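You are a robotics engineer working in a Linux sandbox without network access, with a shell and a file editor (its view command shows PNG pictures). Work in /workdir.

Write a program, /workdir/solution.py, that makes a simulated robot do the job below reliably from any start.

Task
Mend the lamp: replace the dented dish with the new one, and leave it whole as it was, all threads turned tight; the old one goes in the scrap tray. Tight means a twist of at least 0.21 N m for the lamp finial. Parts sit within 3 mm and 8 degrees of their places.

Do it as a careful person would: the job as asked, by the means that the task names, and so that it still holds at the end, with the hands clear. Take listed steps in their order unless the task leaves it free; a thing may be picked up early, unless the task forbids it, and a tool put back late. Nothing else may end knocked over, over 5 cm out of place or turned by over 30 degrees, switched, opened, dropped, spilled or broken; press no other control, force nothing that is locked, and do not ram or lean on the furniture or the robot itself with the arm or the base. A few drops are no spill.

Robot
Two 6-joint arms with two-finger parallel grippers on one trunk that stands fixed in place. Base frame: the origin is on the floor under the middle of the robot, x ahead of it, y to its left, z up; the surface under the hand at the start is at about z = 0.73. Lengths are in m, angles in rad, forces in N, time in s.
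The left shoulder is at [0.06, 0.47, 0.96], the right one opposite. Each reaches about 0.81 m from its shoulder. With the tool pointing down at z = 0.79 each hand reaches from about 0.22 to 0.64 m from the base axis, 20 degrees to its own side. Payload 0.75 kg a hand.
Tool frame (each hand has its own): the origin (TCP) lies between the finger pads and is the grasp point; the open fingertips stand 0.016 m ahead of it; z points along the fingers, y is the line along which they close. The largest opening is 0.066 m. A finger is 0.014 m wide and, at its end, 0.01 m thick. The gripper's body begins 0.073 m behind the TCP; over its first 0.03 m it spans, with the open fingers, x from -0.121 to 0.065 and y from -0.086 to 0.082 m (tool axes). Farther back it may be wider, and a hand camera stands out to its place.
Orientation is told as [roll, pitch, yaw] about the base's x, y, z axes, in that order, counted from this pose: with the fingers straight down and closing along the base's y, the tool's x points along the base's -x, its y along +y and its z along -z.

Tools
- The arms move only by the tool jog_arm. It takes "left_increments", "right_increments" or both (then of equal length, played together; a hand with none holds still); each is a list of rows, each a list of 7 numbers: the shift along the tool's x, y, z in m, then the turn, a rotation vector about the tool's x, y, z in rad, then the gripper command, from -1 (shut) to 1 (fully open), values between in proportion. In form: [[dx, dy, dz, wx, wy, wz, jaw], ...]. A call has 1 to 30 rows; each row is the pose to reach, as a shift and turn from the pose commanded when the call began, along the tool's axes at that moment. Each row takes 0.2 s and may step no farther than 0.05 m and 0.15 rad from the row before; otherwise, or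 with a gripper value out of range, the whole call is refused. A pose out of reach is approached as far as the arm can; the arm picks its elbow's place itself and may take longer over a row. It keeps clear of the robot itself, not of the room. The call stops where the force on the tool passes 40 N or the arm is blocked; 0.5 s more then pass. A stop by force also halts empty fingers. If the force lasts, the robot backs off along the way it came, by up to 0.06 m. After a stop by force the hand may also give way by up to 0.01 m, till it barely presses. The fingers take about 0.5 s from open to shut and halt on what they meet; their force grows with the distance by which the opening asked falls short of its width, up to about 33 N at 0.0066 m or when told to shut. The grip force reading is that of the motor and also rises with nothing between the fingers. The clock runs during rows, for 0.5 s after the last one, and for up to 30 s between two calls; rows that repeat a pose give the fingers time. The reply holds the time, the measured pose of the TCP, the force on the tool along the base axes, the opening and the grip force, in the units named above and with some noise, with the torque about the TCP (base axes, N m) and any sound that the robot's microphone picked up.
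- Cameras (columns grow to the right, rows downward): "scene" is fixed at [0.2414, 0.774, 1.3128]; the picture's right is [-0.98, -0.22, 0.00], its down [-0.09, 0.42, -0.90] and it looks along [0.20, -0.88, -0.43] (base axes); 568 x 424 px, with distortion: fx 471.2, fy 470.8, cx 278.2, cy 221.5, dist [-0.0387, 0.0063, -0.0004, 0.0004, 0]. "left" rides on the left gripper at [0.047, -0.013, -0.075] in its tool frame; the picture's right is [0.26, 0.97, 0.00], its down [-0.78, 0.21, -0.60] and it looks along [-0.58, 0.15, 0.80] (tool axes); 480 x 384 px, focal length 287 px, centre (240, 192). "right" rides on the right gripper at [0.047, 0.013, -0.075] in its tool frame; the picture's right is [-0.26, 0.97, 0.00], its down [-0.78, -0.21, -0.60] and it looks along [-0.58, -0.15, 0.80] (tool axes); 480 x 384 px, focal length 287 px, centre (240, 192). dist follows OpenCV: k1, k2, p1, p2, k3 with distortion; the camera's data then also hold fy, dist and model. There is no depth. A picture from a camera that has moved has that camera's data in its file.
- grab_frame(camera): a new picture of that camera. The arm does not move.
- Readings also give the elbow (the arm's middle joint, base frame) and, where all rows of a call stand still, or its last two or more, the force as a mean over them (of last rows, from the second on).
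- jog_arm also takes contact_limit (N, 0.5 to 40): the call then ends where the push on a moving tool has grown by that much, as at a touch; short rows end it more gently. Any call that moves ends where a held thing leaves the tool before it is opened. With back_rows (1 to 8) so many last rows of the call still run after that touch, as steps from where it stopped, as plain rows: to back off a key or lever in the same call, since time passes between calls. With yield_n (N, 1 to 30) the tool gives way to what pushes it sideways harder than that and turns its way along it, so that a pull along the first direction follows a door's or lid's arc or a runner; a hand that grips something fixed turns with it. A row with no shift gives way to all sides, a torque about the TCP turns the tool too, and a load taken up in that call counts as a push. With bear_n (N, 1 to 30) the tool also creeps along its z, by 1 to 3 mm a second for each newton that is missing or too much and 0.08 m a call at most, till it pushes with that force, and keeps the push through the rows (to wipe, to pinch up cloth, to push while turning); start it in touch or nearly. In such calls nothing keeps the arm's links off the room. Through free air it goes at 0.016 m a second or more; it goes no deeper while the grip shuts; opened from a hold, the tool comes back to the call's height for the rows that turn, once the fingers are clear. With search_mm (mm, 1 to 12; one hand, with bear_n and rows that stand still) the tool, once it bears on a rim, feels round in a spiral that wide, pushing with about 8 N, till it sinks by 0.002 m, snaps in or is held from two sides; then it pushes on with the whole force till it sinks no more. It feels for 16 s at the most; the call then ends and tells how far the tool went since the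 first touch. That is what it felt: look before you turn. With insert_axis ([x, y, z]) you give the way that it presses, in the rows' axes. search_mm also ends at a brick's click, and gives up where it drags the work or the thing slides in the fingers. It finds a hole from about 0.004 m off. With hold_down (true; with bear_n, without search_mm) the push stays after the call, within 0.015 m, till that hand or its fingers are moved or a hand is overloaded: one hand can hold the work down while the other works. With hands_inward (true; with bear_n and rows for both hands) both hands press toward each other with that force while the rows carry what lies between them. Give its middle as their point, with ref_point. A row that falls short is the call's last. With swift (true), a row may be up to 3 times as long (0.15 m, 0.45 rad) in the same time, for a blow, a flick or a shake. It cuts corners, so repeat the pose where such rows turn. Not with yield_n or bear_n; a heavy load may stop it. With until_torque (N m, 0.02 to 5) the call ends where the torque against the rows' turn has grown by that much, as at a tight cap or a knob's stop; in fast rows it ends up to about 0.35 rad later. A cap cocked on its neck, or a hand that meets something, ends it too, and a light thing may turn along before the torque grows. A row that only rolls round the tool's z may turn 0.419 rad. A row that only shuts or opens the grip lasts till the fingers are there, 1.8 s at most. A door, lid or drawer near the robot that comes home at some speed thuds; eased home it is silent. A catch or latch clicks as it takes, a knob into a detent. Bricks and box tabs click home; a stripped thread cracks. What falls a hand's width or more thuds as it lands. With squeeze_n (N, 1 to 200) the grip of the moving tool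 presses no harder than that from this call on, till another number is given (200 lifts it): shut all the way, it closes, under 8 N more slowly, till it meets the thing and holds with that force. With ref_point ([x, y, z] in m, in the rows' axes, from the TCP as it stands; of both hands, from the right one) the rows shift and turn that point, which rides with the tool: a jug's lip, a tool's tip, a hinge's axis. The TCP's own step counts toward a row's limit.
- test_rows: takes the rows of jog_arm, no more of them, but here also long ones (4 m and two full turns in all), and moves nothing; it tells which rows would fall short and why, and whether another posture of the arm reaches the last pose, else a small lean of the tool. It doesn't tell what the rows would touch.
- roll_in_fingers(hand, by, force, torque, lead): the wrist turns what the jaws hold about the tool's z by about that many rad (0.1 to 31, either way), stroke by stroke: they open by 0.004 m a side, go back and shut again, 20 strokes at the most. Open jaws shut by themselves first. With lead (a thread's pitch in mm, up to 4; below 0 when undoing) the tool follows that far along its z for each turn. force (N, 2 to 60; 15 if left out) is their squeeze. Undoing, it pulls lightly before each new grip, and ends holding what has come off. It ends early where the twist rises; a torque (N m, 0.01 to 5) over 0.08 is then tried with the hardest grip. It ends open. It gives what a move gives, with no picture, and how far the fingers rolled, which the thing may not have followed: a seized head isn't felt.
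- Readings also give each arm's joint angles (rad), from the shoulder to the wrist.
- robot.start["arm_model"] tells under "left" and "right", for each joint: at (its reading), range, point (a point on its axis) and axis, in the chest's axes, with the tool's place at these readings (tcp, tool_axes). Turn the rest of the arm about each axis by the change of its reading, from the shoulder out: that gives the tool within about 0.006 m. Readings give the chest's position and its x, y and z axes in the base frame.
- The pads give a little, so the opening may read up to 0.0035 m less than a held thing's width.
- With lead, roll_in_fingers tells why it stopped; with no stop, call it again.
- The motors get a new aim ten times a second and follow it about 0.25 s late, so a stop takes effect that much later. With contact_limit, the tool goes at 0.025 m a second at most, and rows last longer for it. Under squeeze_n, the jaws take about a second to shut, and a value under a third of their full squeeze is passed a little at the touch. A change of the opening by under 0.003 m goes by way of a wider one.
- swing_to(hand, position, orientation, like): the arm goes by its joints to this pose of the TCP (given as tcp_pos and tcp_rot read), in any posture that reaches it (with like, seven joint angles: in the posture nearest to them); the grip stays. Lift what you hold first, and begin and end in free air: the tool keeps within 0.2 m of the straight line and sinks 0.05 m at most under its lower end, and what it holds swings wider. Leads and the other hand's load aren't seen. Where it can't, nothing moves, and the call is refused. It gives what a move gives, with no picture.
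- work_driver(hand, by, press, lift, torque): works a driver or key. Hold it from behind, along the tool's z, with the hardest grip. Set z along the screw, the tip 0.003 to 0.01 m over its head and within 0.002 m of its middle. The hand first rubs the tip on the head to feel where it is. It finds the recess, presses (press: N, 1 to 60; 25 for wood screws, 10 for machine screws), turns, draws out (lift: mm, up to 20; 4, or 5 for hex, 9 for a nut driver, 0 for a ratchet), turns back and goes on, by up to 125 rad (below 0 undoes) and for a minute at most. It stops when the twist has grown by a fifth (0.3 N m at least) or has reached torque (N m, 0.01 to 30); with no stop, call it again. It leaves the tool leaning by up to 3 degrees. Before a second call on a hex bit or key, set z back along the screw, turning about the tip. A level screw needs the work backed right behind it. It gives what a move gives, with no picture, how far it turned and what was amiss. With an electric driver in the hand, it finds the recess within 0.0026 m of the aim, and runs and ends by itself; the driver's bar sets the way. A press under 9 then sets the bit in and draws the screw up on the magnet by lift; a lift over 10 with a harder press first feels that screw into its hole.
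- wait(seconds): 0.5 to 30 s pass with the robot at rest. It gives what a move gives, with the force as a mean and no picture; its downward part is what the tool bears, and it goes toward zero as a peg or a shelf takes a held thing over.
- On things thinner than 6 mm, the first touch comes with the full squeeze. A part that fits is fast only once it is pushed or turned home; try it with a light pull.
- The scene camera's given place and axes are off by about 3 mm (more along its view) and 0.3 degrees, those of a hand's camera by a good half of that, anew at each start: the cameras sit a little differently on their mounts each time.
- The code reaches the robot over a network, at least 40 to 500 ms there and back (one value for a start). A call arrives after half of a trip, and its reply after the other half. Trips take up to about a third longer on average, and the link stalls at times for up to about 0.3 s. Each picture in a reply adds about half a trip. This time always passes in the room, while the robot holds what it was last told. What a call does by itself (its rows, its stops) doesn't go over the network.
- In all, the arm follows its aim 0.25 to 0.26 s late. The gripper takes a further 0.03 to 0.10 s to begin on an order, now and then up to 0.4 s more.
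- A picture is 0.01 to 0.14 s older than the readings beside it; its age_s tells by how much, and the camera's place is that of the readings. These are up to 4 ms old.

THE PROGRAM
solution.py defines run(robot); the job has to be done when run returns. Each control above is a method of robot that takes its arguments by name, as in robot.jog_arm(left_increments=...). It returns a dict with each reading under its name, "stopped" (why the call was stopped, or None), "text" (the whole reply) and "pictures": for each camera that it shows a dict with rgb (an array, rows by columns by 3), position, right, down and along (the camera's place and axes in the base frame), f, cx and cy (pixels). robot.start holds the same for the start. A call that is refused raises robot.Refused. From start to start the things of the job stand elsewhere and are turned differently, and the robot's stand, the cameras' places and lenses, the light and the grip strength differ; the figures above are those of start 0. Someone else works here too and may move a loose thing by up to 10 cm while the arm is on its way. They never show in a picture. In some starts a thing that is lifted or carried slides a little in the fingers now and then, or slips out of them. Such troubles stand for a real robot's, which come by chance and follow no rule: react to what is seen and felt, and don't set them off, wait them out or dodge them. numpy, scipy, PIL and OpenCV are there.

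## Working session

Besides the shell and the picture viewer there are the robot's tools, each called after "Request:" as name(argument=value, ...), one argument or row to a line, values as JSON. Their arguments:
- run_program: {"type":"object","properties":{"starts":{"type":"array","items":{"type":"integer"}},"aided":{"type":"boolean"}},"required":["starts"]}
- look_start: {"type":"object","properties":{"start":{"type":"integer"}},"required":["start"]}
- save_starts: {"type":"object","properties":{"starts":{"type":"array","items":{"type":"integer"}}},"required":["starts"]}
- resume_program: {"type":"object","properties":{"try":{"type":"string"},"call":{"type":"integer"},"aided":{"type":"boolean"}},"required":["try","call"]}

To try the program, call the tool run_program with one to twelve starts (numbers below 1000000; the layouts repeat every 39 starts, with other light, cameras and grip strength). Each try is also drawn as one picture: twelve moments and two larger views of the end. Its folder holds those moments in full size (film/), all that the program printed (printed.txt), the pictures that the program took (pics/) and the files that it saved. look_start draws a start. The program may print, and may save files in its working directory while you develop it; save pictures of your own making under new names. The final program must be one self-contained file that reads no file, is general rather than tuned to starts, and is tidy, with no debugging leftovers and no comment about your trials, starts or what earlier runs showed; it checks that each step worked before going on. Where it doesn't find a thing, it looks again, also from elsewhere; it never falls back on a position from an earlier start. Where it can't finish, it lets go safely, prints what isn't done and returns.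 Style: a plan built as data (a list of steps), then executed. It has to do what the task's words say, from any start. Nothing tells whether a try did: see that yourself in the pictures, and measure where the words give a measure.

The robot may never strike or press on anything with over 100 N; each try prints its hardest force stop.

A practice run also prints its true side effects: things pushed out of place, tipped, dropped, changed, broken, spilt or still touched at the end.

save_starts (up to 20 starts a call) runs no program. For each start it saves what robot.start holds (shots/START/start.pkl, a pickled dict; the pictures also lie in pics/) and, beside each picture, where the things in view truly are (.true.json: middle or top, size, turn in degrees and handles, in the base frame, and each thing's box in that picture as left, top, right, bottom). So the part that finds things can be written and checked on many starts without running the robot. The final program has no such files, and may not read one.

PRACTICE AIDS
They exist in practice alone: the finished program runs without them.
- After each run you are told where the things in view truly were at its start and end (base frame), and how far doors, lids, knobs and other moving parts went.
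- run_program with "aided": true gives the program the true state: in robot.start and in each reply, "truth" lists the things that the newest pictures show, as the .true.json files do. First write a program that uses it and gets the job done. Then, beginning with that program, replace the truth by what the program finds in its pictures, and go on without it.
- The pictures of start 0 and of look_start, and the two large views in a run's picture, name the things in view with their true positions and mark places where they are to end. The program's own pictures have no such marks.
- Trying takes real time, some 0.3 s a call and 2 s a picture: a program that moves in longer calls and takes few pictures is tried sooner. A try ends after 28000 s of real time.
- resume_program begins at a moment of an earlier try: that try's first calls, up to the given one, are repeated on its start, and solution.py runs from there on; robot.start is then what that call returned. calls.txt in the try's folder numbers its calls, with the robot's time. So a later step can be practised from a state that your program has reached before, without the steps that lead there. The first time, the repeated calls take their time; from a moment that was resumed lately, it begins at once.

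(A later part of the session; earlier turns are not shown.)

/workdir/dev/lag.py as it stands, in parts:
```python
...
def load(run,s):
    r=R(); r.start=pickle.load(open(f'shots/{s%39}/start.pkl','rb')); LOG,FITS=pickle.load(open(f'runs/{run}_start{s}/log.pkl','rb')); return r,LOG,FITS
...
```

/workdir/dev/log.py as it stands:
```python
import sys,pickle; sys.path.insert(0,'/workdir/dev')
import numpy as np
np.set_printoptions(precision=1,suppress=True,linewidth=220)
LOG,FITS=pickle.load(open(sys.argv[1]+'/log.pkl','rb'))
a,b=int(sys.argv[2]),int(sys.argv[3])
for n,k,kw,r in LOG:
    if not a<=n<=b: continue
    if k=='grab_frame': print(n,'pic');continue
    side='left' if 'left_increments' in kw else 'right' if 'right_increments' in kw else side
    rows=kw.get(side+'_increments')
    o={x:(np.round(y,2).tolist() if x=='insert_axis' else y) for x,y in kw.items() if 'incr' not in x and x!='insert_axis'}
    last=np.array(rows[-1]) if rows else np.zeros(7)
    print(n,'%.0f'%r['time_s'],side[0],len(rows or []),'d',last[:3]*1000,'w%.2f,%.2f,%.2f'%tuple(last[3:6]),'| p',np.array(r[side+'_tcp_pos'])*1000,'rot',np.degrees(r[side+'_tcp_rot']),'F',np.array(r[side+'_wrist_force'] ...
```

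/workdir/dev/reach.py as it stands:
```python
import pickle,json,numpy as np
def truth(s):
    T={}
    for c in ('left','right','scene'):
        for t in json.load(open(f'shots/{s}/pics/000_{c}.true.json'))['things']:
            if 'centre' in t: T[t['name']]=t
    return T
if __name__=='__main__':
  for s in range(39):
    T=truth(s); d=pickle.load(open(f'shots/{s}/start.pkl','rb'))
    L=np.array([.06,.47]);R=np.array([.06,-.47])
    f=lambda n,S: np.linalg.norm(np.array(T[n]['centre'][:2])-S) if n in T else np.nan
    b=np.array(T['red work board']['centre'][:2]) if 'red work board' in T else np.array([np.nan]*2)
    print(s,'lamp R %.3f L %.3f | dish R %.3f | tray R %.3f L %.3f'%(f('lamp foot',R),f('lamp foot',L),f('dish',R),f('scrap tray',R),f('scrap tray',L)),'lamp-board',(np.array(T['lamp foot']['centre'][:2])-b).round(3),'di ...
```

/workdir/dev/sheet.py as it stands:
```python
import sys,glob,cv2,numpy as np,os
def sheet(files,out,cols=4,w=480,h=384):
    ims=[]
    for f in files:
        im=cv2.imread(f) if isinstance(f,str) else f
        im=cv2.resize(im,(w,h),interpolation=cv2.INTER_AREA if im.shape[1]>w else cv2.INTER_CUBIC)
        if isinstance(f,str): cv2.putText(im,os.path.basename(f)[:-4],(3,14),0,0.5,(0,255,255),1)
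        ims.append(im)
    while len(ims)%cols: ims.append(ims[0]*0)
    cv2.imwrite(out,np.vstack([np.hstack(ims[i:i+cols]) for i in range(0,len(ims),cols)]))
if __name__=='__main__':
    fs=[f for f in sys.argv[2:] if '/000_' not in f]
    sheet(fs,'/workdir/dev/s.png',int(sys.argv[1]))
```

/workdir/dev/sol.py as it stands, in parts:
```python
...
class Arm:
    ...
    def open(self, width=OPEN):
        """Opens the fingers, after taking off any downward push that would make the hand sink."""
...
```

```bash
cd /workdir; cat > dev/tr.py <<'EOF'
import sys,pickle,numpy as np
LOG,FITS=pickle.load(open(sys.argv[1]+'/log.pkl','rb'))
a,b=(int(x) for x in sys.argv[2:4]) if len(sys.argv)>3 else (0,9999)
short={'lamp foot':'foot','dish':'dish','dented dish':'dent','short stem':'stem','lotus collar':'col','lamp finial':'fin','scrap tray':'tray'}
last=None
for n,k,kw,r in LOG:
    if k=='grab_frame' and a<=n<=b:
        T={t['name']:t for t in r.get('truth',[]) if 'centre' in t}
        print(n,' | '.join('%s %d,%d,%d %d'%(s,*np.round(1000*np.array(T[x]['centre'])),T[x]['yaw']) for x,s in short.items() if x in T))
EOF
python dev/tr.py runs/021_start0; python - <<'EOF'
import pickle
LOG,F=pickle.load(open('/workdir/runs/021_start0/log.pkl','rb'))
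print([r for n,k,kw,r in LOG if n==322][0]['truth'])
EOF
grep -c . runs/021_start0/printed.txt; grep "Could\|=====" runs/021_start0/printed.txt
```

```text
4 foot 403,-126,847 -45 | dish 570,-162,765 -94 | dent 403,-126,867 -45 | stem 403,-126,905 -45 | col 403,-126,932 -45 | fin 403,-126,967 -45
6 foot 403,-126,847 -45 | dish 570,-162,765 -94 | dent 403,-126,867 -45 | stem 403,-126,905 -45 | col 403,-126,932 -45 | fin 403,-126,967 -45
8 foot 403,-126,847 -45 | dish 570,-162,765 -94 | dent 403,-126,867 -45 | stem 403,-126,905 -45 | col 403,-126,932 -45 | fin 403,-126,967 -45 | tray 512,160,757 -90
10 foot 403,-126,847 -45 | dish 570,-162,765 -94 | dent 403,-126,867 -45 | stem 403,-126,905 -45 | col 403,-126,932 -45 | fin 403,-126,967 -45
13 foot 403,-126,847 -45 | dish 570,-162,765 -94 | dent 403,-126,867 -45 | stem 403,-126,905 -45 | col 403,-126,932 -45 | fin 403,-126,967 -45 | tray 512,160,757 -90
15 foot 403,-126,847 -45 | dish 570,-162,765 -94 | dent 403,-126,867 -45 | stem 403,-126,905 -45 | col 403,-126,932 -45 | fin 403,-126,967 -45 | tray 512,160,757 -90
22 foot 403,-126,847 -45 | dish 570,-162,765 -94 | dent 403,-126,867 -45 | stem 403,-126,905 -45 | col 403,-126,932 -45 | fin 403,-126,967 -45 | tray 512,160,757 -90
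29 foot 403,-126,847 -45 | dish 570,-162,765 -94 | dent 403,-126,867 -45 | stem 403,-126,905 -45 | col 403,-126,932 -45 | fin 403,-126,967 23 | tray 512,160,757 -90
38 foot 403,-126,847 -45 | dish 570,-162,765 -94 | dent 403,-126,867 -45 | stem 403,-126,905 -45 | col 403,-126,932 -45 | fin 403,-126,968 -27 | tray 512,160,757 -90
43 foot 403,-126,847 -45 | dish 570,-162,765 -94 | dent 403,-126,867 -45 | stem 403,-126,905 -45 | col 403,-126,932 -45 | fin 403,-126,969 -76 | tray 512,160,757 -90
49 foot 404,-126,847 -43 | dish 570,-162,765 -94 | dent 404,-126,867 -43 | stem 404,-126,905 -43 | col 404,-126,932 -43 | fin 404,-126,970 -127 | tray 512,160,757 -90
59 foot 404,-126,847 -43 | dish 570,-162,765 -94 | dent 404,-126,867 -43 | stem 404,-126,905 -43 | col 404,-126,932 -43 | fin 404,-126,970 -176 | tray 512,160,757 -90
68 foot 405,-126,847 -43 | dish 570,-162,765 -94 | dent 405,-126,867 -43 | stem 405,-126,905 -43 | col 405,-126,932 -43 | fin 405,-126,971 135 | tray 512,160,757 -90
77 foot 405,-126,847 -43 | dish 570,-162,765 -94 | dent 405,-126,867 -43 | stem 405,-126,905 -43 | col 405,-126,932 -43 | fin 405,-126,972 85 | tray 512,160,757 -90
82 foot 405,-126,847 -43 | dish 570,-162,765 -94 | dent 405,-126,867 -43 | stem 405,-126,905 -43 | col 405,-126,932 -43 | fin 404,-126,992 36 | tray 512,160,757 -90
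86 foot 405,-126,847 -43 | dish 570,-162,765 -94 | dent 405,-126,867 -43 | stem 405,-126,905 -43 | col 405,-126,932 -43 | fin 470,-316,852 -148
93 foot 405,-126,847 -43 | dish 570,-162,765 -94 | dent 405,-126,867 -43 | stem 405,-126,905 -43 | col 405,-126,932 -43 | fin 472,-314,771 -148
95 foot 405,-126,847 -43 | dish 570,-162,765 -94 | dent 405,-126,867 -43 | stem 405,-126,905 -43 | col 405,-126,932 -43 | fin 472,-314,771 -148 | tray 512,160,757 -90
97 foot 405,-126,847 -43 | dish 570,-162,765 -94 | dent 405,-126,867 -43 | stem 405,-126,905 -43 | col 405,-126,932 -43 | fin 472,-314,771 -148 | tray 512,160,757 -90
100 foot 405,-126,847 -43 | dish 570,-162,765 -94 | dent 405,-126,867 -43 | stem 405,-126,905 -43 | col 404,-126,976 -42 | fin 472,-314,771 -148 | tray 512,160,757 -90
102 foot 405,-126,847 -43 | dish 570,-162,765 -94 | dent 405,-126,867 -43 | stem 405,-126,905 -43 | col 548,-405,834 -82 | fin 472,-314,771 -148
109 foot 405,-126,847 -43 | dish 570,-162,765 -94 | dent 405,-126,867 -43 | stem 405,-126,905 -43 | col 554,-405,754 -82 | fin 472,-314,771 -148
111 foot 405,-126,847 -43 | dish 570,-162,765 -94 | dent 405,-126,867 -43 | stem 405,-126,905 -43 | col 554,-405,754 -82 | fin 472,-314,771 -148 | tray 512,160,757 -90
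113 foot 405,-126,847 -43 | dish 570,-162,765 -94 | dent 405,-126,867 -43 | stem 405,-126,905 -43 | col 554,-405,754 -82 | fin 472,-314,771 -148 | tray 512,160,757 -90
118 foot 405,-126,847 -43 | dish 570,-162,765 -94 | dent 405,-126,867 -43 | stem 404,-126,984 -42 | col 554,-405,754 -82 | fin 472,-314,771 -148 | tray 512,160,757 -90
120 foot 405,-126,847 -43 | dish 570,-162,765 -94 | dent 405,-126,867 -43 | stem 403,-408,840 -80 | col 554,-405,754 -82 | fin 472,-314,771 -148
126 foot 405,-126,847 -43 | dish 570,-162,765 -94 | dent 405,-126,867 -43 | stem 409,-411,763 -81 | col 554,-405,754 -82 | fin 472,-314,771 -148
129 foot 405,-126,847 -43 | dish 570,-162,765 -94 | dent 405,-126,867 -43 | stem 409,-411,763 -81 | col 554,-405,754 -82 | fin 472,-314,771 -148 | tray 512,160,757 -90
131 foot 405,-126,847 -43 | dish 570,-162,765 -94 | dent 405,-126,867 -43 | stem 409,-411,763 -81 | col 554,-405,754 -82 | fin 472,-314,771 -148 | tray 512,160,757 -90
133 foot 405,-126,847 -43 | dish 570,-162,765 -94 | dent 405,-126,867 -43 | stem 409,-411,763 -81 | col 554,-405,754 -82 | fin 472,-314,771 -148 | tray 512,160,757 -90
135 foot 405,-126,847 -43 | dish 570,-162,765 -94 | dent 405,-126,867 -43 | stem 409,-411,763 -81 | col 554,-405,754 -82 | fin 472,-314,771 -148 | tray 512,160,757 -90
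138 foot 405,-126,847 -43 | dish 570,-162,765 -94 | dent 405,-126,867 -43 | stem 409,-411,763 -81 | col 554,-405,754 -82 | fin 472,-314,771 -148 | tray 512,160,757 -90
143 foot 405,-126,847 -43 | dish 570,-162,765 -94 | dent 403,-125,987 -44 | stem 409,-411,763 -81 | col 554,-405,754 -82 | fin 472,-314,771 -148 | tray 512,160,757 -90
145 foot 405,-126,847 -43 | dish 570,-162,765 -94 | dent 510,155,849 -111 | stem 409,-411,763 -81 | col 554,-405,754 -82 | fin 472,-314,771 -148 | tray 512,160,757 -90
151 foot 405,-126,847 -43 | dish 570,-162,765 -94 | dent 511,155,769 -113 | stem 409,-411,763 -81 | col 554,-405,754 -82 | fin 472,-314,771 -148 | tray 512,160,757 -90
153 foot 405,-126,847 -43 | dish 570,-162,765 -94 | dent 511,155,769 -113 | stem 409,-411,763 -81 | col 554,-405,754 -82 | fin 472,-314,771 -148 | tray 512,160,757 -90
154 foot 405,-126,847 -43 | dish 570,-162,765 -94 | dent 511,155,769 -113 | stem 409,-411,763 -81 | col 554,-405,754 -82 | fin 472,-314,771 -148 | tray 512,160,757 -90
157 foot 405,-126,847 -43 | dish 570,-162,765 -94 | dent 511,155,769 -113 | stem 409,-411,763 -81 | col 554,-405,754 -82 | fin 472,-314,771 -148 | tray 512,160,757 -90
159 foot 405,-126,847 -43 | dish 570,-162,765 -94 | dent 511,155,769 -113 | stem 409,-411,763 -81 | col 554,-405,754 -82 | fin 472,-314,771 -148 | tray 512,160,757 -90
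161 foot 405,-126,847 -43 | dish 570,-162,765 -94 | dent 511,155,769 -113 | stem 409,-411,763 -81 | col 554,-405,754 -82 | fin 472,-314,771 -148 | tray 512,160,757 -90
163 foot 405,-126,847 -43 | dish 570,-162,765 -94 | dent 511,155,769 -113 | stem 409,-411,763 -81 | col 554,-405,754 -82 | fin 472,-314,771 -148 | tray 512,160,757 -90
166 foot 405,-126,847 -43 | dish 570,-162,765 -94 | dent 511,155,769 -113 | stem 409,-411,763 -81 | col 554,-405,754 -82 | fin 472,-314,771 -148 | tray 512,160,757 -90
171 foot 405,-126,847 -43 | dish 569,-164,802 -94 | dent 511,155,769 -113 | stem 409,-411,763 -81 | col 554,-405,754 -82 | fin 472,-314,771 -148 | tray 512,160,757 -90
173 foot 405,-126,847 -43 | dish 404,-126,1008 -42 | dent 511,155,769 -113 | stem 409,-411,763 -81 | col 554,-405,754 -82 | fin 472,-314,771 -148 | tray 512,160,757 -90
175 foot 405,-126,847 -43 | dish 403,-126,977 -43 | dent 511,155,769 -113 | stem 409,-411,763 -81 | col 554,-405,754 -82 | fin 472,-314,771 -148 | tray 512,160,757 -90
187 foot 405,-126,847 -43 | dish 406,-126,867 -43 | dent 511,155,769 -113 | stem 409,-411,763 -81 | col 554,-404,754 -82 | fin 472,-314,771 -148 | tray 512,160,757 -90
189 foot 405,-126,847 -43 | dish 406,-126,867 -43 | dent 511,155,769 -113 | stem 409,-411,763 -81 | col 554,-404,754 -82 | fin 472,-314,771 -148
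191 foot 405,-126,847 -43 | dish 406,-126,867 -43 | dent 511,155,769 -113 | stem 409,-411,763 -81 | col 554,-404,754 -82 | fin 472,-314,771 -148
197 foot 405,-126,847 -43 | dish 406,-126,867 -43 | dent 511,155,769 -113 | stem 406,-411,804 -80 | col 554,-404,754 -82 | fin 472,-314,771 -148
199 foot 405,-126,847 -43 | dish 406,-126,867 -43 | dent 511,155,769 -113 | stem 404,-126,1006 -42 | col 554,-404,754 -82 | fin 472,-314,771 -148 | tray 512,160,757 -90
201 foot 405,-126,847 -43 | dish 406,-126,867 -43 | dent 511,155,769 -113 | stem 408,-124,973 -42 | col 554,-404,754 -82 | fin 472,-314,771 -148 | tray 512,160,757 -90
213 foot 406,-125,847 -43 | dish 406,-125,867 -43 | dent 511,155,769 -113 | stem 406,-125,905 -43 | col 554,-404,754 -82 | fin 472,-314,771 -148 | tray 512,160,757 -90
215 foot 406,-125,847 -43 | dish 406,-125,867 -43 | dent 511,155,769 -113 | stem 406,-125,905 -43 | col 554,-404,754 -82 | fin 472,-314,771 -148
217 foot 406,-125,847 -43 | dish 406,-125,867 -43 | dent 511,155,769 -113 | stem 406,-125,905 -43 | col 554,-404,754 -82 | fin 472,-314,771 -148
222 foot 406,-125,847 -43 | dish 406,-125,867 -43 | dent 511,155,769 -113 | stem 406,-125,905 -43 | col 552,-404,791 -81 | fin 472,-314,771 -148
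224 foot 406,-125,847 -43 | dish 406,-125,867 -43 | dent 511,155,769 -113 | stem 406,-125,905 -43 | col 406,-128,998 -32 | fin 472,-314,771 -148 | tray 512,160,757 -90
226 foot 406,-125,847 -43 | dish 406,-125,867 -43 | dent 511,155,769 -113 | stem 406,-125,905 -43 | col 410,-121,967 -32 | fin 472,-314,771 -148 | tray 512,160,757 -90
236 foot 406,-125,847 -43 | dish 406,-125,867 -43 | dent 511,155,769 -113 | stem 406,-125,905 -43 | col 406,-125,932 -32 | fin 472,-314,771 -148 | tray 512,160,757 -90
238 foot 406,-125,847 -43 | dish 406,-125,867 -43 | dent 511,155,769 -113 | stem 406,-125,905 -43 | col 406,-125,932 -32 | fin 472,-314,771 -148
240 foot 406,-125,847 -43 | dish 406,-125,867 -43 | dent 511,155,769 -113 | stem 406,-125,905 -43 | col 406,-125,932 -32 | fin 472,-314,771 -148
246 foot 406,-125,847 -43 | dish 406,-125,867 -43 | dent 511,155,769 -113 | stem 406,-125,905 -43 | col 406,-125,932 -32 | fin 472,-313,806 -148
249 foot 406,-125,847 -43 | dish 406,-125,867 -43 | dent 511,155,769 -113 | stem 406,-125,905 -43 | col 406,-125,932 -32 | fin 407,-127,1016 32 | tray 512,160,757 -90
251 foot 406,-125,847 -43 | dish 406,-125,867 -43 | dent 511,155,769 -113 | stem 406,-125,905 -43 | col 406,-125,932 -32 | fin 406,-124,978 31 | tray 512,160,757 -90
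257 foot 409,-126,847 -46 | dish 410,-126,867 -46 | dent 511,155,769 -113 | stem 409,-126,905 -46 | col 410,-126,932 -35 | fin 409,-126,972 76 | tray 512,160,757 -90
269 foot 409,-126,847 -46 | dish 410,-126,867 -46 | dent 511,155,769 -113 | stem 409,-126,905 -46 | col 410,-126,932 -35 | fin 409,-126,971 122 | tray 512,160,757 -90
277 foot 409,-123,847 -48 | dish 409,-123,867 -48 | dent 511,155,769 -113 | stem 409,-123,905 -48 | col 409,-123,932 -37 | fin 409,-123,970 167 | tray 512,160,757 -90
287 foot 410,-121,847 -51 | dish 410,-121,867 -51 | dent 511,155,769 -113 | stem 410,-121,905 -51 | col 410,-121,932 -40 | fin 410,-121,969 -148 | tray 512,161,757 -90
296 foot 410,-119,847 -54 | dish 411,-119,867 -54 | dent 511,155,769 -113 | stem 411,-118,905 -54 | col 411,-119,932 -43 | fin 410,-119,969 -102 | tray 512,161,757 -90
306 foot 411,-117,847 -56 | dish 411,-116,867 -56 | dent 511,155,769 -113 | stem 411,-116,905 -56 | col 411,-116,932 -45 | fin 411,-117,968 -57 | tray 512,161,757 -90
315 foot 412,-113,847 -66 | dish 412,-113,867 -66 | dent 511,155,769 -113 | stem 412,-113,905 -66 | col 412,-113,932 -55 | fin 412,-113,967 -3 | tray 512,161,757 -90
317 foot 412,-113,847 -66 | dish 412,-113,867 -66 | dent 511,155,769 -113 | stem 412,-113,905 -66 | col 412,-113,932 -55 | fin 412,-113,967 -3 | tray 512,161,757 -90
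322 foot 412,-113,847 -66 | dish 412,-113,867 -66 | dent 511,155,769 -113 | stem 412,-113,905 -66 | col 412,-113,932 -55 | fin 412,-113,967 -3 | tray 512,161,757 -90
[{'name': 'lamp foot', 'centre': [0.412, -0.113, 0.847], 'size': [0.116, 0.116, 0.204], 'yaw': -66.0, 'tilt': 0, 'foot_top_z': [0.745, 0.948]}, {'name': 'long stem', 'centre': [0.412, -0.113, 0.818], 'size': [0.03, 0.03, 0.058], 'yaw': -65.0, 'tilt': 0, 'foot_top_z': [0.789, 0.847]}, {'name': 'dish', 'centre': [0.412, -0.113, 0.867], 'size': [0.104, 0.099, 0.04], 'yaw': -66.0, 'tilt': 0, 'foot_top_z': [0.847, 0.887]}, {'name': 'short stem', 'centre': [0.412, -0.113, 0.905], 'size': [0.03, 0.03, 0.036], 'yaw': -66.0, 'tilt': 0, 'foot_top_z': [0.887, 0.923]}, {'name': 'lotus collar', 'centre': [0.412, -0.113, 0.932], 'size': [0.043, 0.043, 0.018], 'yaw': -55.0, 'tilt': 0, 'foot_top_z': [0.923, 0.941]}, {'name': 'lamp finial', 'centre': [0.412, -0.113, 0.967], 'size': [0.029, 0.029, 0.052], 'yaw': -3.0, 'tilt': 0, 'foot_top_z': [0.941, 0.993]}, {'name': 'dented dish', 'centre': [0.511, 0.155, 0.769], 'size': [0.104, 0.099, 0.04], 'yaw': -113.0, 'tilt': 0, 'foot_top_z': [0.749, 0.789]}, {'name': 'scrap tray', 'top': [0.512, 0.161, 0.749], 'size': [0.144, 0.144], 'yaw': -90.0}, {'name': 'red work board', 'centre': [0.499, -0.115, 0.737], 'size': [0.74, 0.37, 0.015], 'yaw': -90.0, 'tilt': 0, 'foot_top_z': [0.73, 0.745]}, {'name': 'scrap tray', 'centre': [0.512, 0.161, 0.757], 'size': [0.15, 0.15, 0.024], 'yaw': -90.0, 'tilt': 0, 'foot_top_z': [0.745, 0.769]}, {'name': 'leaflet', 'centre': [0.814, -0.133, 0.863], 'size': [0.42, 0.193, 0.265], 'yaw': -90.0, 'tilt': 0, 'foot_top_z': [0.73, 0.995]}]
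194
  0     0 ===== find the lamp, the new dish and the tray
 10    38 ===== unscrew the finial
 93   241 ===== take off the collar
109   279 ===== take off the short stem
126   322 ===== lay the dented dish in the tray
154   396 ===== put on the new dish
187   487 ===== put on the short stem
213   553 ===== put on the collar
236   611 ===== screw on the finial
312   813 ===== tighten the finial
365   895 ===== take the hands away
```

```bash
cd /workdir; python - <<'EOF'
import pickle,glob,sys,numpy as np
sys.path.insert(0,'dev')
for d in sorted(glob.glob('runs/0[12]*')):
    try: L=pickle.load(open(d+'/log.pkl','rb'))
    except Exception: continue
    LOG=L[0] if isinstance(L,tuple) else L
    o=[]
    for i,e in enumerate(LOG):
        if len(e)!=4: continue
        n,k,kw,r=e
        if kw.get('squeeze_n',0)>=40:
            s='left' if 'left_increments' in kw else 'right'
            o.append((r[s+'_grasp_force'],[round(x[3].get(s+'_wrist_torque',[0,0,0])[2],2) for x in LOG[i+1:i+4]]))
    if o: print(d,o[:3])
from reach import truth
for n in (22,35,0,8,3):
    T=truth(n);print(n,{k:T[k]['centre'][:2] for k in('lamp foot','dish','scrap tray','red work board')})
EOF
python dev/log.py runs/021_start0 171 236 | cut -c1-190
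```

```text
runs/017_start0 [(32.7, [0.04, -0.04, -0.03])]
runs/018_start0 [(32.2, [-0.04, -0.08, 0.0])]
runs/018_start1 [(32.6, [-0.03, -0.05, 0.01])]
runs/018_start2 [(33.3, [0.03, -0.07, -0.03])]
runs/018_start8 [(33.1, [-0.09, -0.01, -0.03])]
runs/021_start0 [(33.1, [-0.02, -0.07, -0.03]), (33.3, [-0.02, 0.25, 0.33])]
runs/021_start3 [(33.4, [0.0, -0.08, 0.01])]
22 {'lamp foot': [0.514, -0.106], 'dish': [0.336, -0.243], 'scrap tray': [0.456, 0.234], 'red work board': [0.444, -0.041]}
35 {'lamp foot': [0.474, -0.146], 'dish': [0.343, -0.329], 'scrap tray': [0.462, 0.186], 'red work board': [0.448, -0.089]}
0 {'lamp foot': [0.403, -0.126], 'dish': [0.57, -0.162], 'scrap tray': [0.512, 0.16], 'red work board': [0.499, -0.115]}
8 {'lamp foot': [0.483, -0.105], 'dish': [0.366, -0.29], 'scrap tray': [0.417, 0.249], 'red work board': [0.402, -0.026]}
3 {'lamp foot': [0.359, -0.101], 'dish': [0.398, -0.337], 'scrap tray': [0.417, 0.249], 'red work board': [0.402, -0.026]}
171 pic
172 448 r 22 d [  94.9  108.7 -217. ] w-0.09,-0.02,-0.89 | p [ 407.3 -125.1 1023.9] rot [-3.1 -4.  84.8] F [ 2.6  1.4 -1.3] Tz 0.01 w 26.1  
173 pic
174 451 r 7 d [ 1.8  1.9 34.1] w-0.01,0.00,0.01 | p [ 405.8 -125.8  993.8] rot [-2.8 -4.  84.5] F [-5.2 -5.4 -4. ] Tz 0.02 w 26.1  
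175 pic
176 455 r 5 d [-0.8 -1.   8.4] w-0.00,0.00,0.00 | p [ 408.8 -123.8  983.5] rot [-2.8 -3.7 84.5] F [ 2.5  2.5 -0.3] Tz 0.02 w 26.1  
177 456 r 5 d [ 0.8  0.6 -2.5] w-0.00,-0.00,-0.00 | p [ 407.4 -123.6  983.3] rot [-2.5 -3.8 84.5] F [5.1 3.6 0.1] Tz 0.04 w 26.1  
178 458 r 5 d [ 0.9 -0.8 -2.7] w0.00,-0.00,-0.00 | p [ 408.  -124.7  987.2] rot [-2.8 -4.1 84.5] F [ 3.3  3.9 -1.3] Tz -0.01 w 26.1  
179 460 r 3 d [0. 0. 0.] w0.00,0.00,0.00 | p [ 408.2 -124.6  984.6] rot [-2.9 -4.2 84.5] F [4.8 3.7 1.1] Tz 0.00 w 26.1 {'bear_n': 3} 
180 476 r 3 d [0. 0. 0.] w0.00,0.00,0.00 | p [ 407.7 -125.2  912.1] rot [-3.  -4.6 85. ] F [-3.7 -3.2 -1.6] Tz -0.02 w 26.1 {'bear_n': 3, 'search_mm': 5} stopped in row 3 (right hand): it sa
181 478 r 8 d [ 2.   1.3 25. ] w-0.00,0.00,0.00 | p [ 407.4 -125.1  885.1] rot [-2.9 -4.6 85.1] F [ 4.1  3.5 -0.3] Tz 0.03 w 26.1  
182 480 r 5 d [0. 0. 0.] w0.00,0.00,0.00 | p [ 407.7 -124.9  883.6] rot [-3.3 -4.9 85.1] F [-0.2 -0.3 10.3] Tz 0.02 w 26.2 {'bear_n': 3} 
183 481 r 1 d [-0.8 -0.1 -6.3] w0.00,0.00,0.00 | p [ 407.5 -125.1  883.6] rot [-3.2 -4.9 85.1] F [0.7 0.9 0.4] Tz 0.01 w 26.2  
184 483 r 1 d [0. 0. 0.] w0.00,0.00,0.00 | p [ 406.9 -125.5  884. ] rot [-3.  -4.7 85.1] F [-4.4 -4.4 -0.3] Tz -0.04 w 52.4  
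185 486 r 12 d [   4.3   -5.1 -108.6] w-0.00,0.00,-0.00 | p [ 405.5 -138.9  990.5] rot [-2.9 -4.6 85.2] F [ 0.8 -0.2 -0.2] Tz 0.00 w 52.4  
186 487 r 1 d [0. 0. 0.] w0.00,0.00,0.00 | p [ 406.4 -137.9  990.7] rot [-3.1 -4.7 85.2] F [3.1 3.2 1.3] Tz 0.00 w 66.1  
187 pic
188 498 r 21 d [284.5 -15.6 140.9] w0.08,0.12,1.27 | p [ 405.  -408.6  827.3] rot [-3.3 -1.6 11.7] F [ 3.9  1.2 -1.4] Tz -0.02 w 66.1  
189 pic
190 502 r 8 d [-0.5  1.9 54.2] w0.00,0.00,-0.00 | p [ 407.1 -410.1  775.3] rot [-3.7 -1.5 11.8] F [-1.1  0.3  1. ] Tz 0.03 w 66.1  
191 pic
192 505 r 5 d [-1.   0.9  1.5] w-0.02,0.01,-0.00 | p [ 409.  -407.8  774. ] rot [-2.6 -0.8 12.3] F [-0.8  0.   0.6] Tz -0.02 w 66.1  
193 507 r 5 d [ 1.  -1.1  0. ] w0.00,-0.00,0.01 | p [ 409.2 -409.6  773.1] rot [-2.6 -1.1 11.9] F [ 5.   1.4 -1.5] Tz 0.01 w 66.1  
194 509 r 5 d [ 0.8  0.7 -1. ] w0.00,0.00,-0.00 | p [ 408.3 -410.   773.6] rot [-2.6 -0.9 11.8] F [ 3.   1.2 -1.1] Tz 0.05 w 66.1  
195 511 r 1 d [0. 0. 0.] w0.00,0.00,0.00 | p [ 408.1 -409.8  773.6] rot [-2.6 -0.9 11.8] F [ 1.8 -0.4 -0.2] Tz 0.05 w 29.4 {'squeeze_n': 20} 
196 514 r 10 d [ -0.6  -1.9 -42. ] w0.00,0.00,0.00 | p [ 404.8 -410.4  814.3] rot [-2.7 -0.3 11.7] F [-1.4 -0.2 -3.9] Tz 0.04 w 29.4  
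197 pic
198 521 r 19 d [ -61.2  268.4 -214.2] w-0.02,-0.03,-0.63 | p [ 406.4 -125.6 1014.4] rot [-2.5 -0.2 48. ] F [-3.1 -2.8 -3.7] Tz 0.00 w 29.4  
199 pic
200 524 r 7 d [-2.6 -1.1 32.7] w-0.01,0.01,0.00 | p [ 410.4 -124.2  981.6] rot [-1.8 -0.1 47.7] F [2.7 2.6 0. ] Tz 0.00 w 29.4  
201 pic
202 528 r 5 d [ 1.8 -0.7  3.8] w-0.00,0.01,-0.00 | p [ 409.7 -126.4  976.5] rot [-1.5  0.3 47.7] F [4.3 4.7 0.9] Tz -0.02 w 29.4  
203 530 r 5 d [-0.4 -0.3 -1.6] w0.00,-0.00,-0.00 | p [ 410.3 -127.6  976.8] rot [-1.9  0.4 48. ] F [ 1.8  1.5 -1.6] Tz 0.01 w 29.4  
204 532 r 5 d [-0.9  0.9 -1.3] w-0.00,-0.01,0.00 | p [ 410.2 -124.9  978.5] rot [-1.4 -0.1 47.6] F [ 3.4  1.7 -1.5] Tz -0.04 w 29.4  
205 534 r 5 d [ 1.1 -0.9  0.4] w0.00,0.00,-0.00 | p [ 410.2 -126.4  978.9] rot [-1.6  0.2 48. ] F [3.6 3.5 0. ] Tz -0.03 w 29.4  
206 535 r 3 d [0. 0. 0.] w0.00,0.00,0.00 | p [ 410.5 -126.3  974.9] rot [-1.7  0.  48. ] F [5.5 5.6 1.6] Tz -0.02 w 29.4 {'bear_n': 3} 
207 544 r 3 d [0. 0. 0.] w0.00,0.00,0.00 | p [ 408.5 -125.8  928.8] rot [-1.6 -0.5 48.3] F [-1.6 -0.1  4. ] Tz 0.00 w 29.4 {'bear_n': 3, 'search_mm': 5} 
208 546 r 6 d [0.1 0.3 9.7] w0.00,-0.00,0.00 | p [ 408.1 -125.6  913.7] rot [-1.5  0.1 48.3] F [2.2 4.  6.6] Tz -0.03 w 29.4  
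209 548 r 4 d [0. 0. 0.] w0.00,0.00,0.00 | p [ 408.2 -125.5  913.7] rot [-1.5  0.  48.3] F [1.3 4.4 7.6] Tz -0.01 w 29.4 {'bear_n': 3} 
210 549 r 1 d [-0.1  0.1 -3.6] w0.00,0.00,0.00 | p [ 408.1 -125.5  913.7] rot [-1.5  0.  48.3] F [1.  3.6 1. ] Tz 0.02 w 29.4  
211 550 r 1 d [0. 0. 0.] w0.00,0.00,0.00 | p [ 411.4 -128.5  913.8] rot [-1.8  0.  48. ] F [ 0.5  0.3 -1.3] Tz -0.02 w 66.2  
212 553 r 10 d [  1.2  -3.9 -79.9] w0.00,0.00,-0.00 | p [ 411.  -130.4  992.1] rot [-1.7  0.2 48. ] F [2.9 3.1 0.8] Tz -0.01 w 66.2  
213 pic
214 564 r 20 d [ 108.1 -284.   190.4] w0.04,-0.01,0.84 | p [ 553.8 -404.4  810.4] rot [-2.4 -2.4 -0.2] F [4.2 1.5 0.2] Tz 0.01 w 66.2  
215 pic
216 567 r 7 d [ 1.8  2.7 43.4] w0.01,0.03,-0.00 | p [ 553.  -401.5  766. ] rot [-3.1 -0.5 -0.1] F [-4.4 -1.7  0.3] Tz 0.04 w 66.2  
217 pic
218 570 r 5 d [-1.1 -1.8 -1.2] w-0.00,0.01,-0.00 | p [ 553.6 -402.4  768. ] rot [-2.8  0.1  0. ] F [-1.5 -0.1 -1.2] Tz -0.01 w 66.2  
219 572 r 5 d [-0.8 -1.   0.4] w0.00,-0.00,0.00 | p [ 555.5 -403.5  768.1] rot [-3.  -0.5 -0.2] F [3.1 0.7 0.6] Tz 0.01 w 66.2  
220 574 r 1 d [0. 0. 0.] w0.00,0.00,0.00 | p [ 554.8 -403.7  768.2] rot [-3.  -0.2 -0.1] F [-3.   0.2  0.1] Tz -0.02 w 41.6 {'squeeze_n': 20} 
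221 577 r 10 d [ -0.2  -2.2 -41.9] w0.00,0.00,-0.00 | p [ 553.1 -403.8  804.9] rot [-3.   0.2  0. ] F [-2.4 -0.3 -2.5] Tz -0.01 w 41.6  
222 pic
223 584 r 20 d [ 144.3  267.6 -219.8] w-0.01,-0.01,-0.83 | p [ 410.1 -126.4 1009.7] rot [-2.4  1.9 47.7] F [-4.4 -3.7 -3.5] Tz 0.02 w 41.6  
224 pic
225 588 r 7 d [-7.1  4.1 31.4] w0.02,0.01,-0.00 | p [ 413.4 -119.4  979.7] rot [-3.7  2.2 47.5] F [6.  5.3 1.5] Tz 0.01 w 41.6  
226 pic
227 591 r 5 d [2.2 0.6 6.1] w0.00,0.01,-0.01 | p [ 411.4 -121.6  971.6] rot [-3.6  2.8 47.9] F [ 5.6  6.  -0.1] Tz 0.02 w 41.6  
228 593 r 5 d [-0.5 -0.4 -2.3] w0.00,-0.00,0.00 | p [ 411.6 -121.7  973.7] rot [-3.8  2.8 47.9] F [ 0.6  1.4 -1.7] Tz 0.02 w 41.6  
229 595 r 3 d [0. 0. 0.] w0.00,0.00,0.00 | p [ 412.5 -120.6  971.1] rot [-3.8  2.3 48. ] F [5.4 7.5 1.1] Tz -0.04 w 41.6 {'bear_n': 3} 
230 603 r 3 d [0. 0. 0.] w0.00,0.00,0.00 | p [ 409.8 -124.4  944.5] rot [-3.6  1.6 48.4] F [-2.7 -3.1 -0.8] Tz 0.00 w 41.6 {'bear_n': 3, 'search_mm': 5} stopped in row 3 (right hand): it san
231 605 r 5 d [0. 0. 0.] w0.00,0.00,0.00 | p [ 409.8 -124.4  944.6] rot [-3.6  1.6 48.4] F [-3.3 -2.9 -2.2] Tz 0.01 w 41.6  
232 606 r 4 d [0. 0. 0.] w0.00,0.00,0.00 | p [ 410.1 -124.1  944.2] rot [-3.6  1.4 48.4] F [ 2.7  2.5 10.2] Tz -0.02 w 41.6 {'bear_n': 3} 
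233 608 r 1 d [-0.1 -0.  -6.2] w0.00,0.00,0.00 | p [ 409.8 -124.3  944.3] rot [-3.6  1.5 48.4] F [-4.5 -4.1 -1.2] Tz 0.02 w 41.6  
234 609 r 1 d [0. 0. 0.] w0.00,0.00,0.00 | p [ 409.6 -124.   944.3] rot [-3.5  1.5 48.4] F [2.6 3.  1.9] Tz 0.00 w 65.4  
235 611 r 8 d [  2.1  -3.  -48.9] w-0.00,0.00,-0.00 | p [ 409.4 -124.7  988.8] rot [-3.7  2.1 48.3] F [ 3.6  3.1 -0.1] Tz -0.02 w 65.4  
236 pic
```

```bash
cd /workdir; grep "^22[2-6] \|^19[7-9] \|^20[01] " runs/021_start0/printed.txt; cd runs/021_start0/fits; ls 22[2-6]* ; python /workdir/dev/sheet.py 3 22[2-6]*
```

```text
197   514   fit short 0.58 321 d [-0.6 -0.5 -0.5] [-0.8  0.9  0. ] 0.3s
197   514   fit short 0.58 319 d [-0.6 -0.5 -0.6] [-0.7  1.1  0.2] 0.2s
199   521   fit short 0.54 315 d [ 0.4  0.  -0.4] [-0.3 -0.4  0. ] 0.3s
199   521   fit short 0.54 315 d [ 0.4  0.  -0.4] [-0.3 -0.4  0.1] 0.3s
199   521   fit foot+foot+longs+dented 0.75 227 d [ 3.8 -0.6  1.2] [-0.2 -0.1 -0.2] 0.6s
199   521  seen r lamp [ 411.1 -125.1  744.8] err [ 6.1  0.9 -0.7] E [2.6 1.6 0.1]
201   524   fit short 0.54 315 d [ 0.1  0.2 -0.1] [ 0.1 -0.1 -0. ] 0.7s
201   524   fit short 0.55 317 d [ 0.1  0.2 -0.1] [ 0.1 -0.1 -0. ] 0.3s
201   524   fit foot+foot+longs+dented 0.77 229 d [-0.9 -0.5 -0.2] [0.1 0.1 0.4] 0.4s
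201   524  seen r lamp [ 410.5 -126.   744.6] err [ 5.5  0.  -0.9] E [2.5 1.5 0.1]
222   577   fit collar 0.78 231 d [-0.4 -0.  -0.5] [0. 0. 0.] 0.6s
222   577   fit collar 0.78 231 d [-0.4 -0.  -0.5] [ 0.1 -0.   0.1] 0.3s
224   584   fit collar 0.70 230 d [ 0.3  0.1 -0.4] [ 0.1 -0.2  0. ] 0.5s
224   584   fit collar 0.70 230 d [ 0.3  0.2 -0.4] [ 0.1 -0.3 -0. ] 0.3s
224   584   fit foot+foot+longs+dented+short 0.66 238 d [ 8.1 -1.6  0.6] [-1.3 -0.9 -0.3] 0.5s
224   584  seen r lamp [ 412.3 -120.9  744.8] err [ 6.3  4.1 -0.7] E [4.1 1.  0.1]
226   588   fit collar 0.65 230 d [ 0.   0.  -0.1] [ 0.1  0.1 -0. ] 0.5s
226   588   fit collar 0.65 229 d [ 0.1  0.  -0.1] [ 0.1  0.  -0. ] 0.2s
226   588   fit foot+foot+longs+dented+short 0.66 248 d [-0.5 -0.9 -0.4] [0.  0.  0.3] 0.5s
226   588  seen r lamp [ 411.8 -121.9  744.4] err [ 5.8  3.1 -1.1] E [4.1 1.  0.1]
222_109_collar.jpg
222_110_collar.jpg
224_111_collar.jpg
224_112_collar.jpg
224_113_foot+foot+longs+dented+short.jpg
226_114_collar.jpg
226_115_collar.jpg
226_116_foot+foot+longs+dented+short.jpg
```

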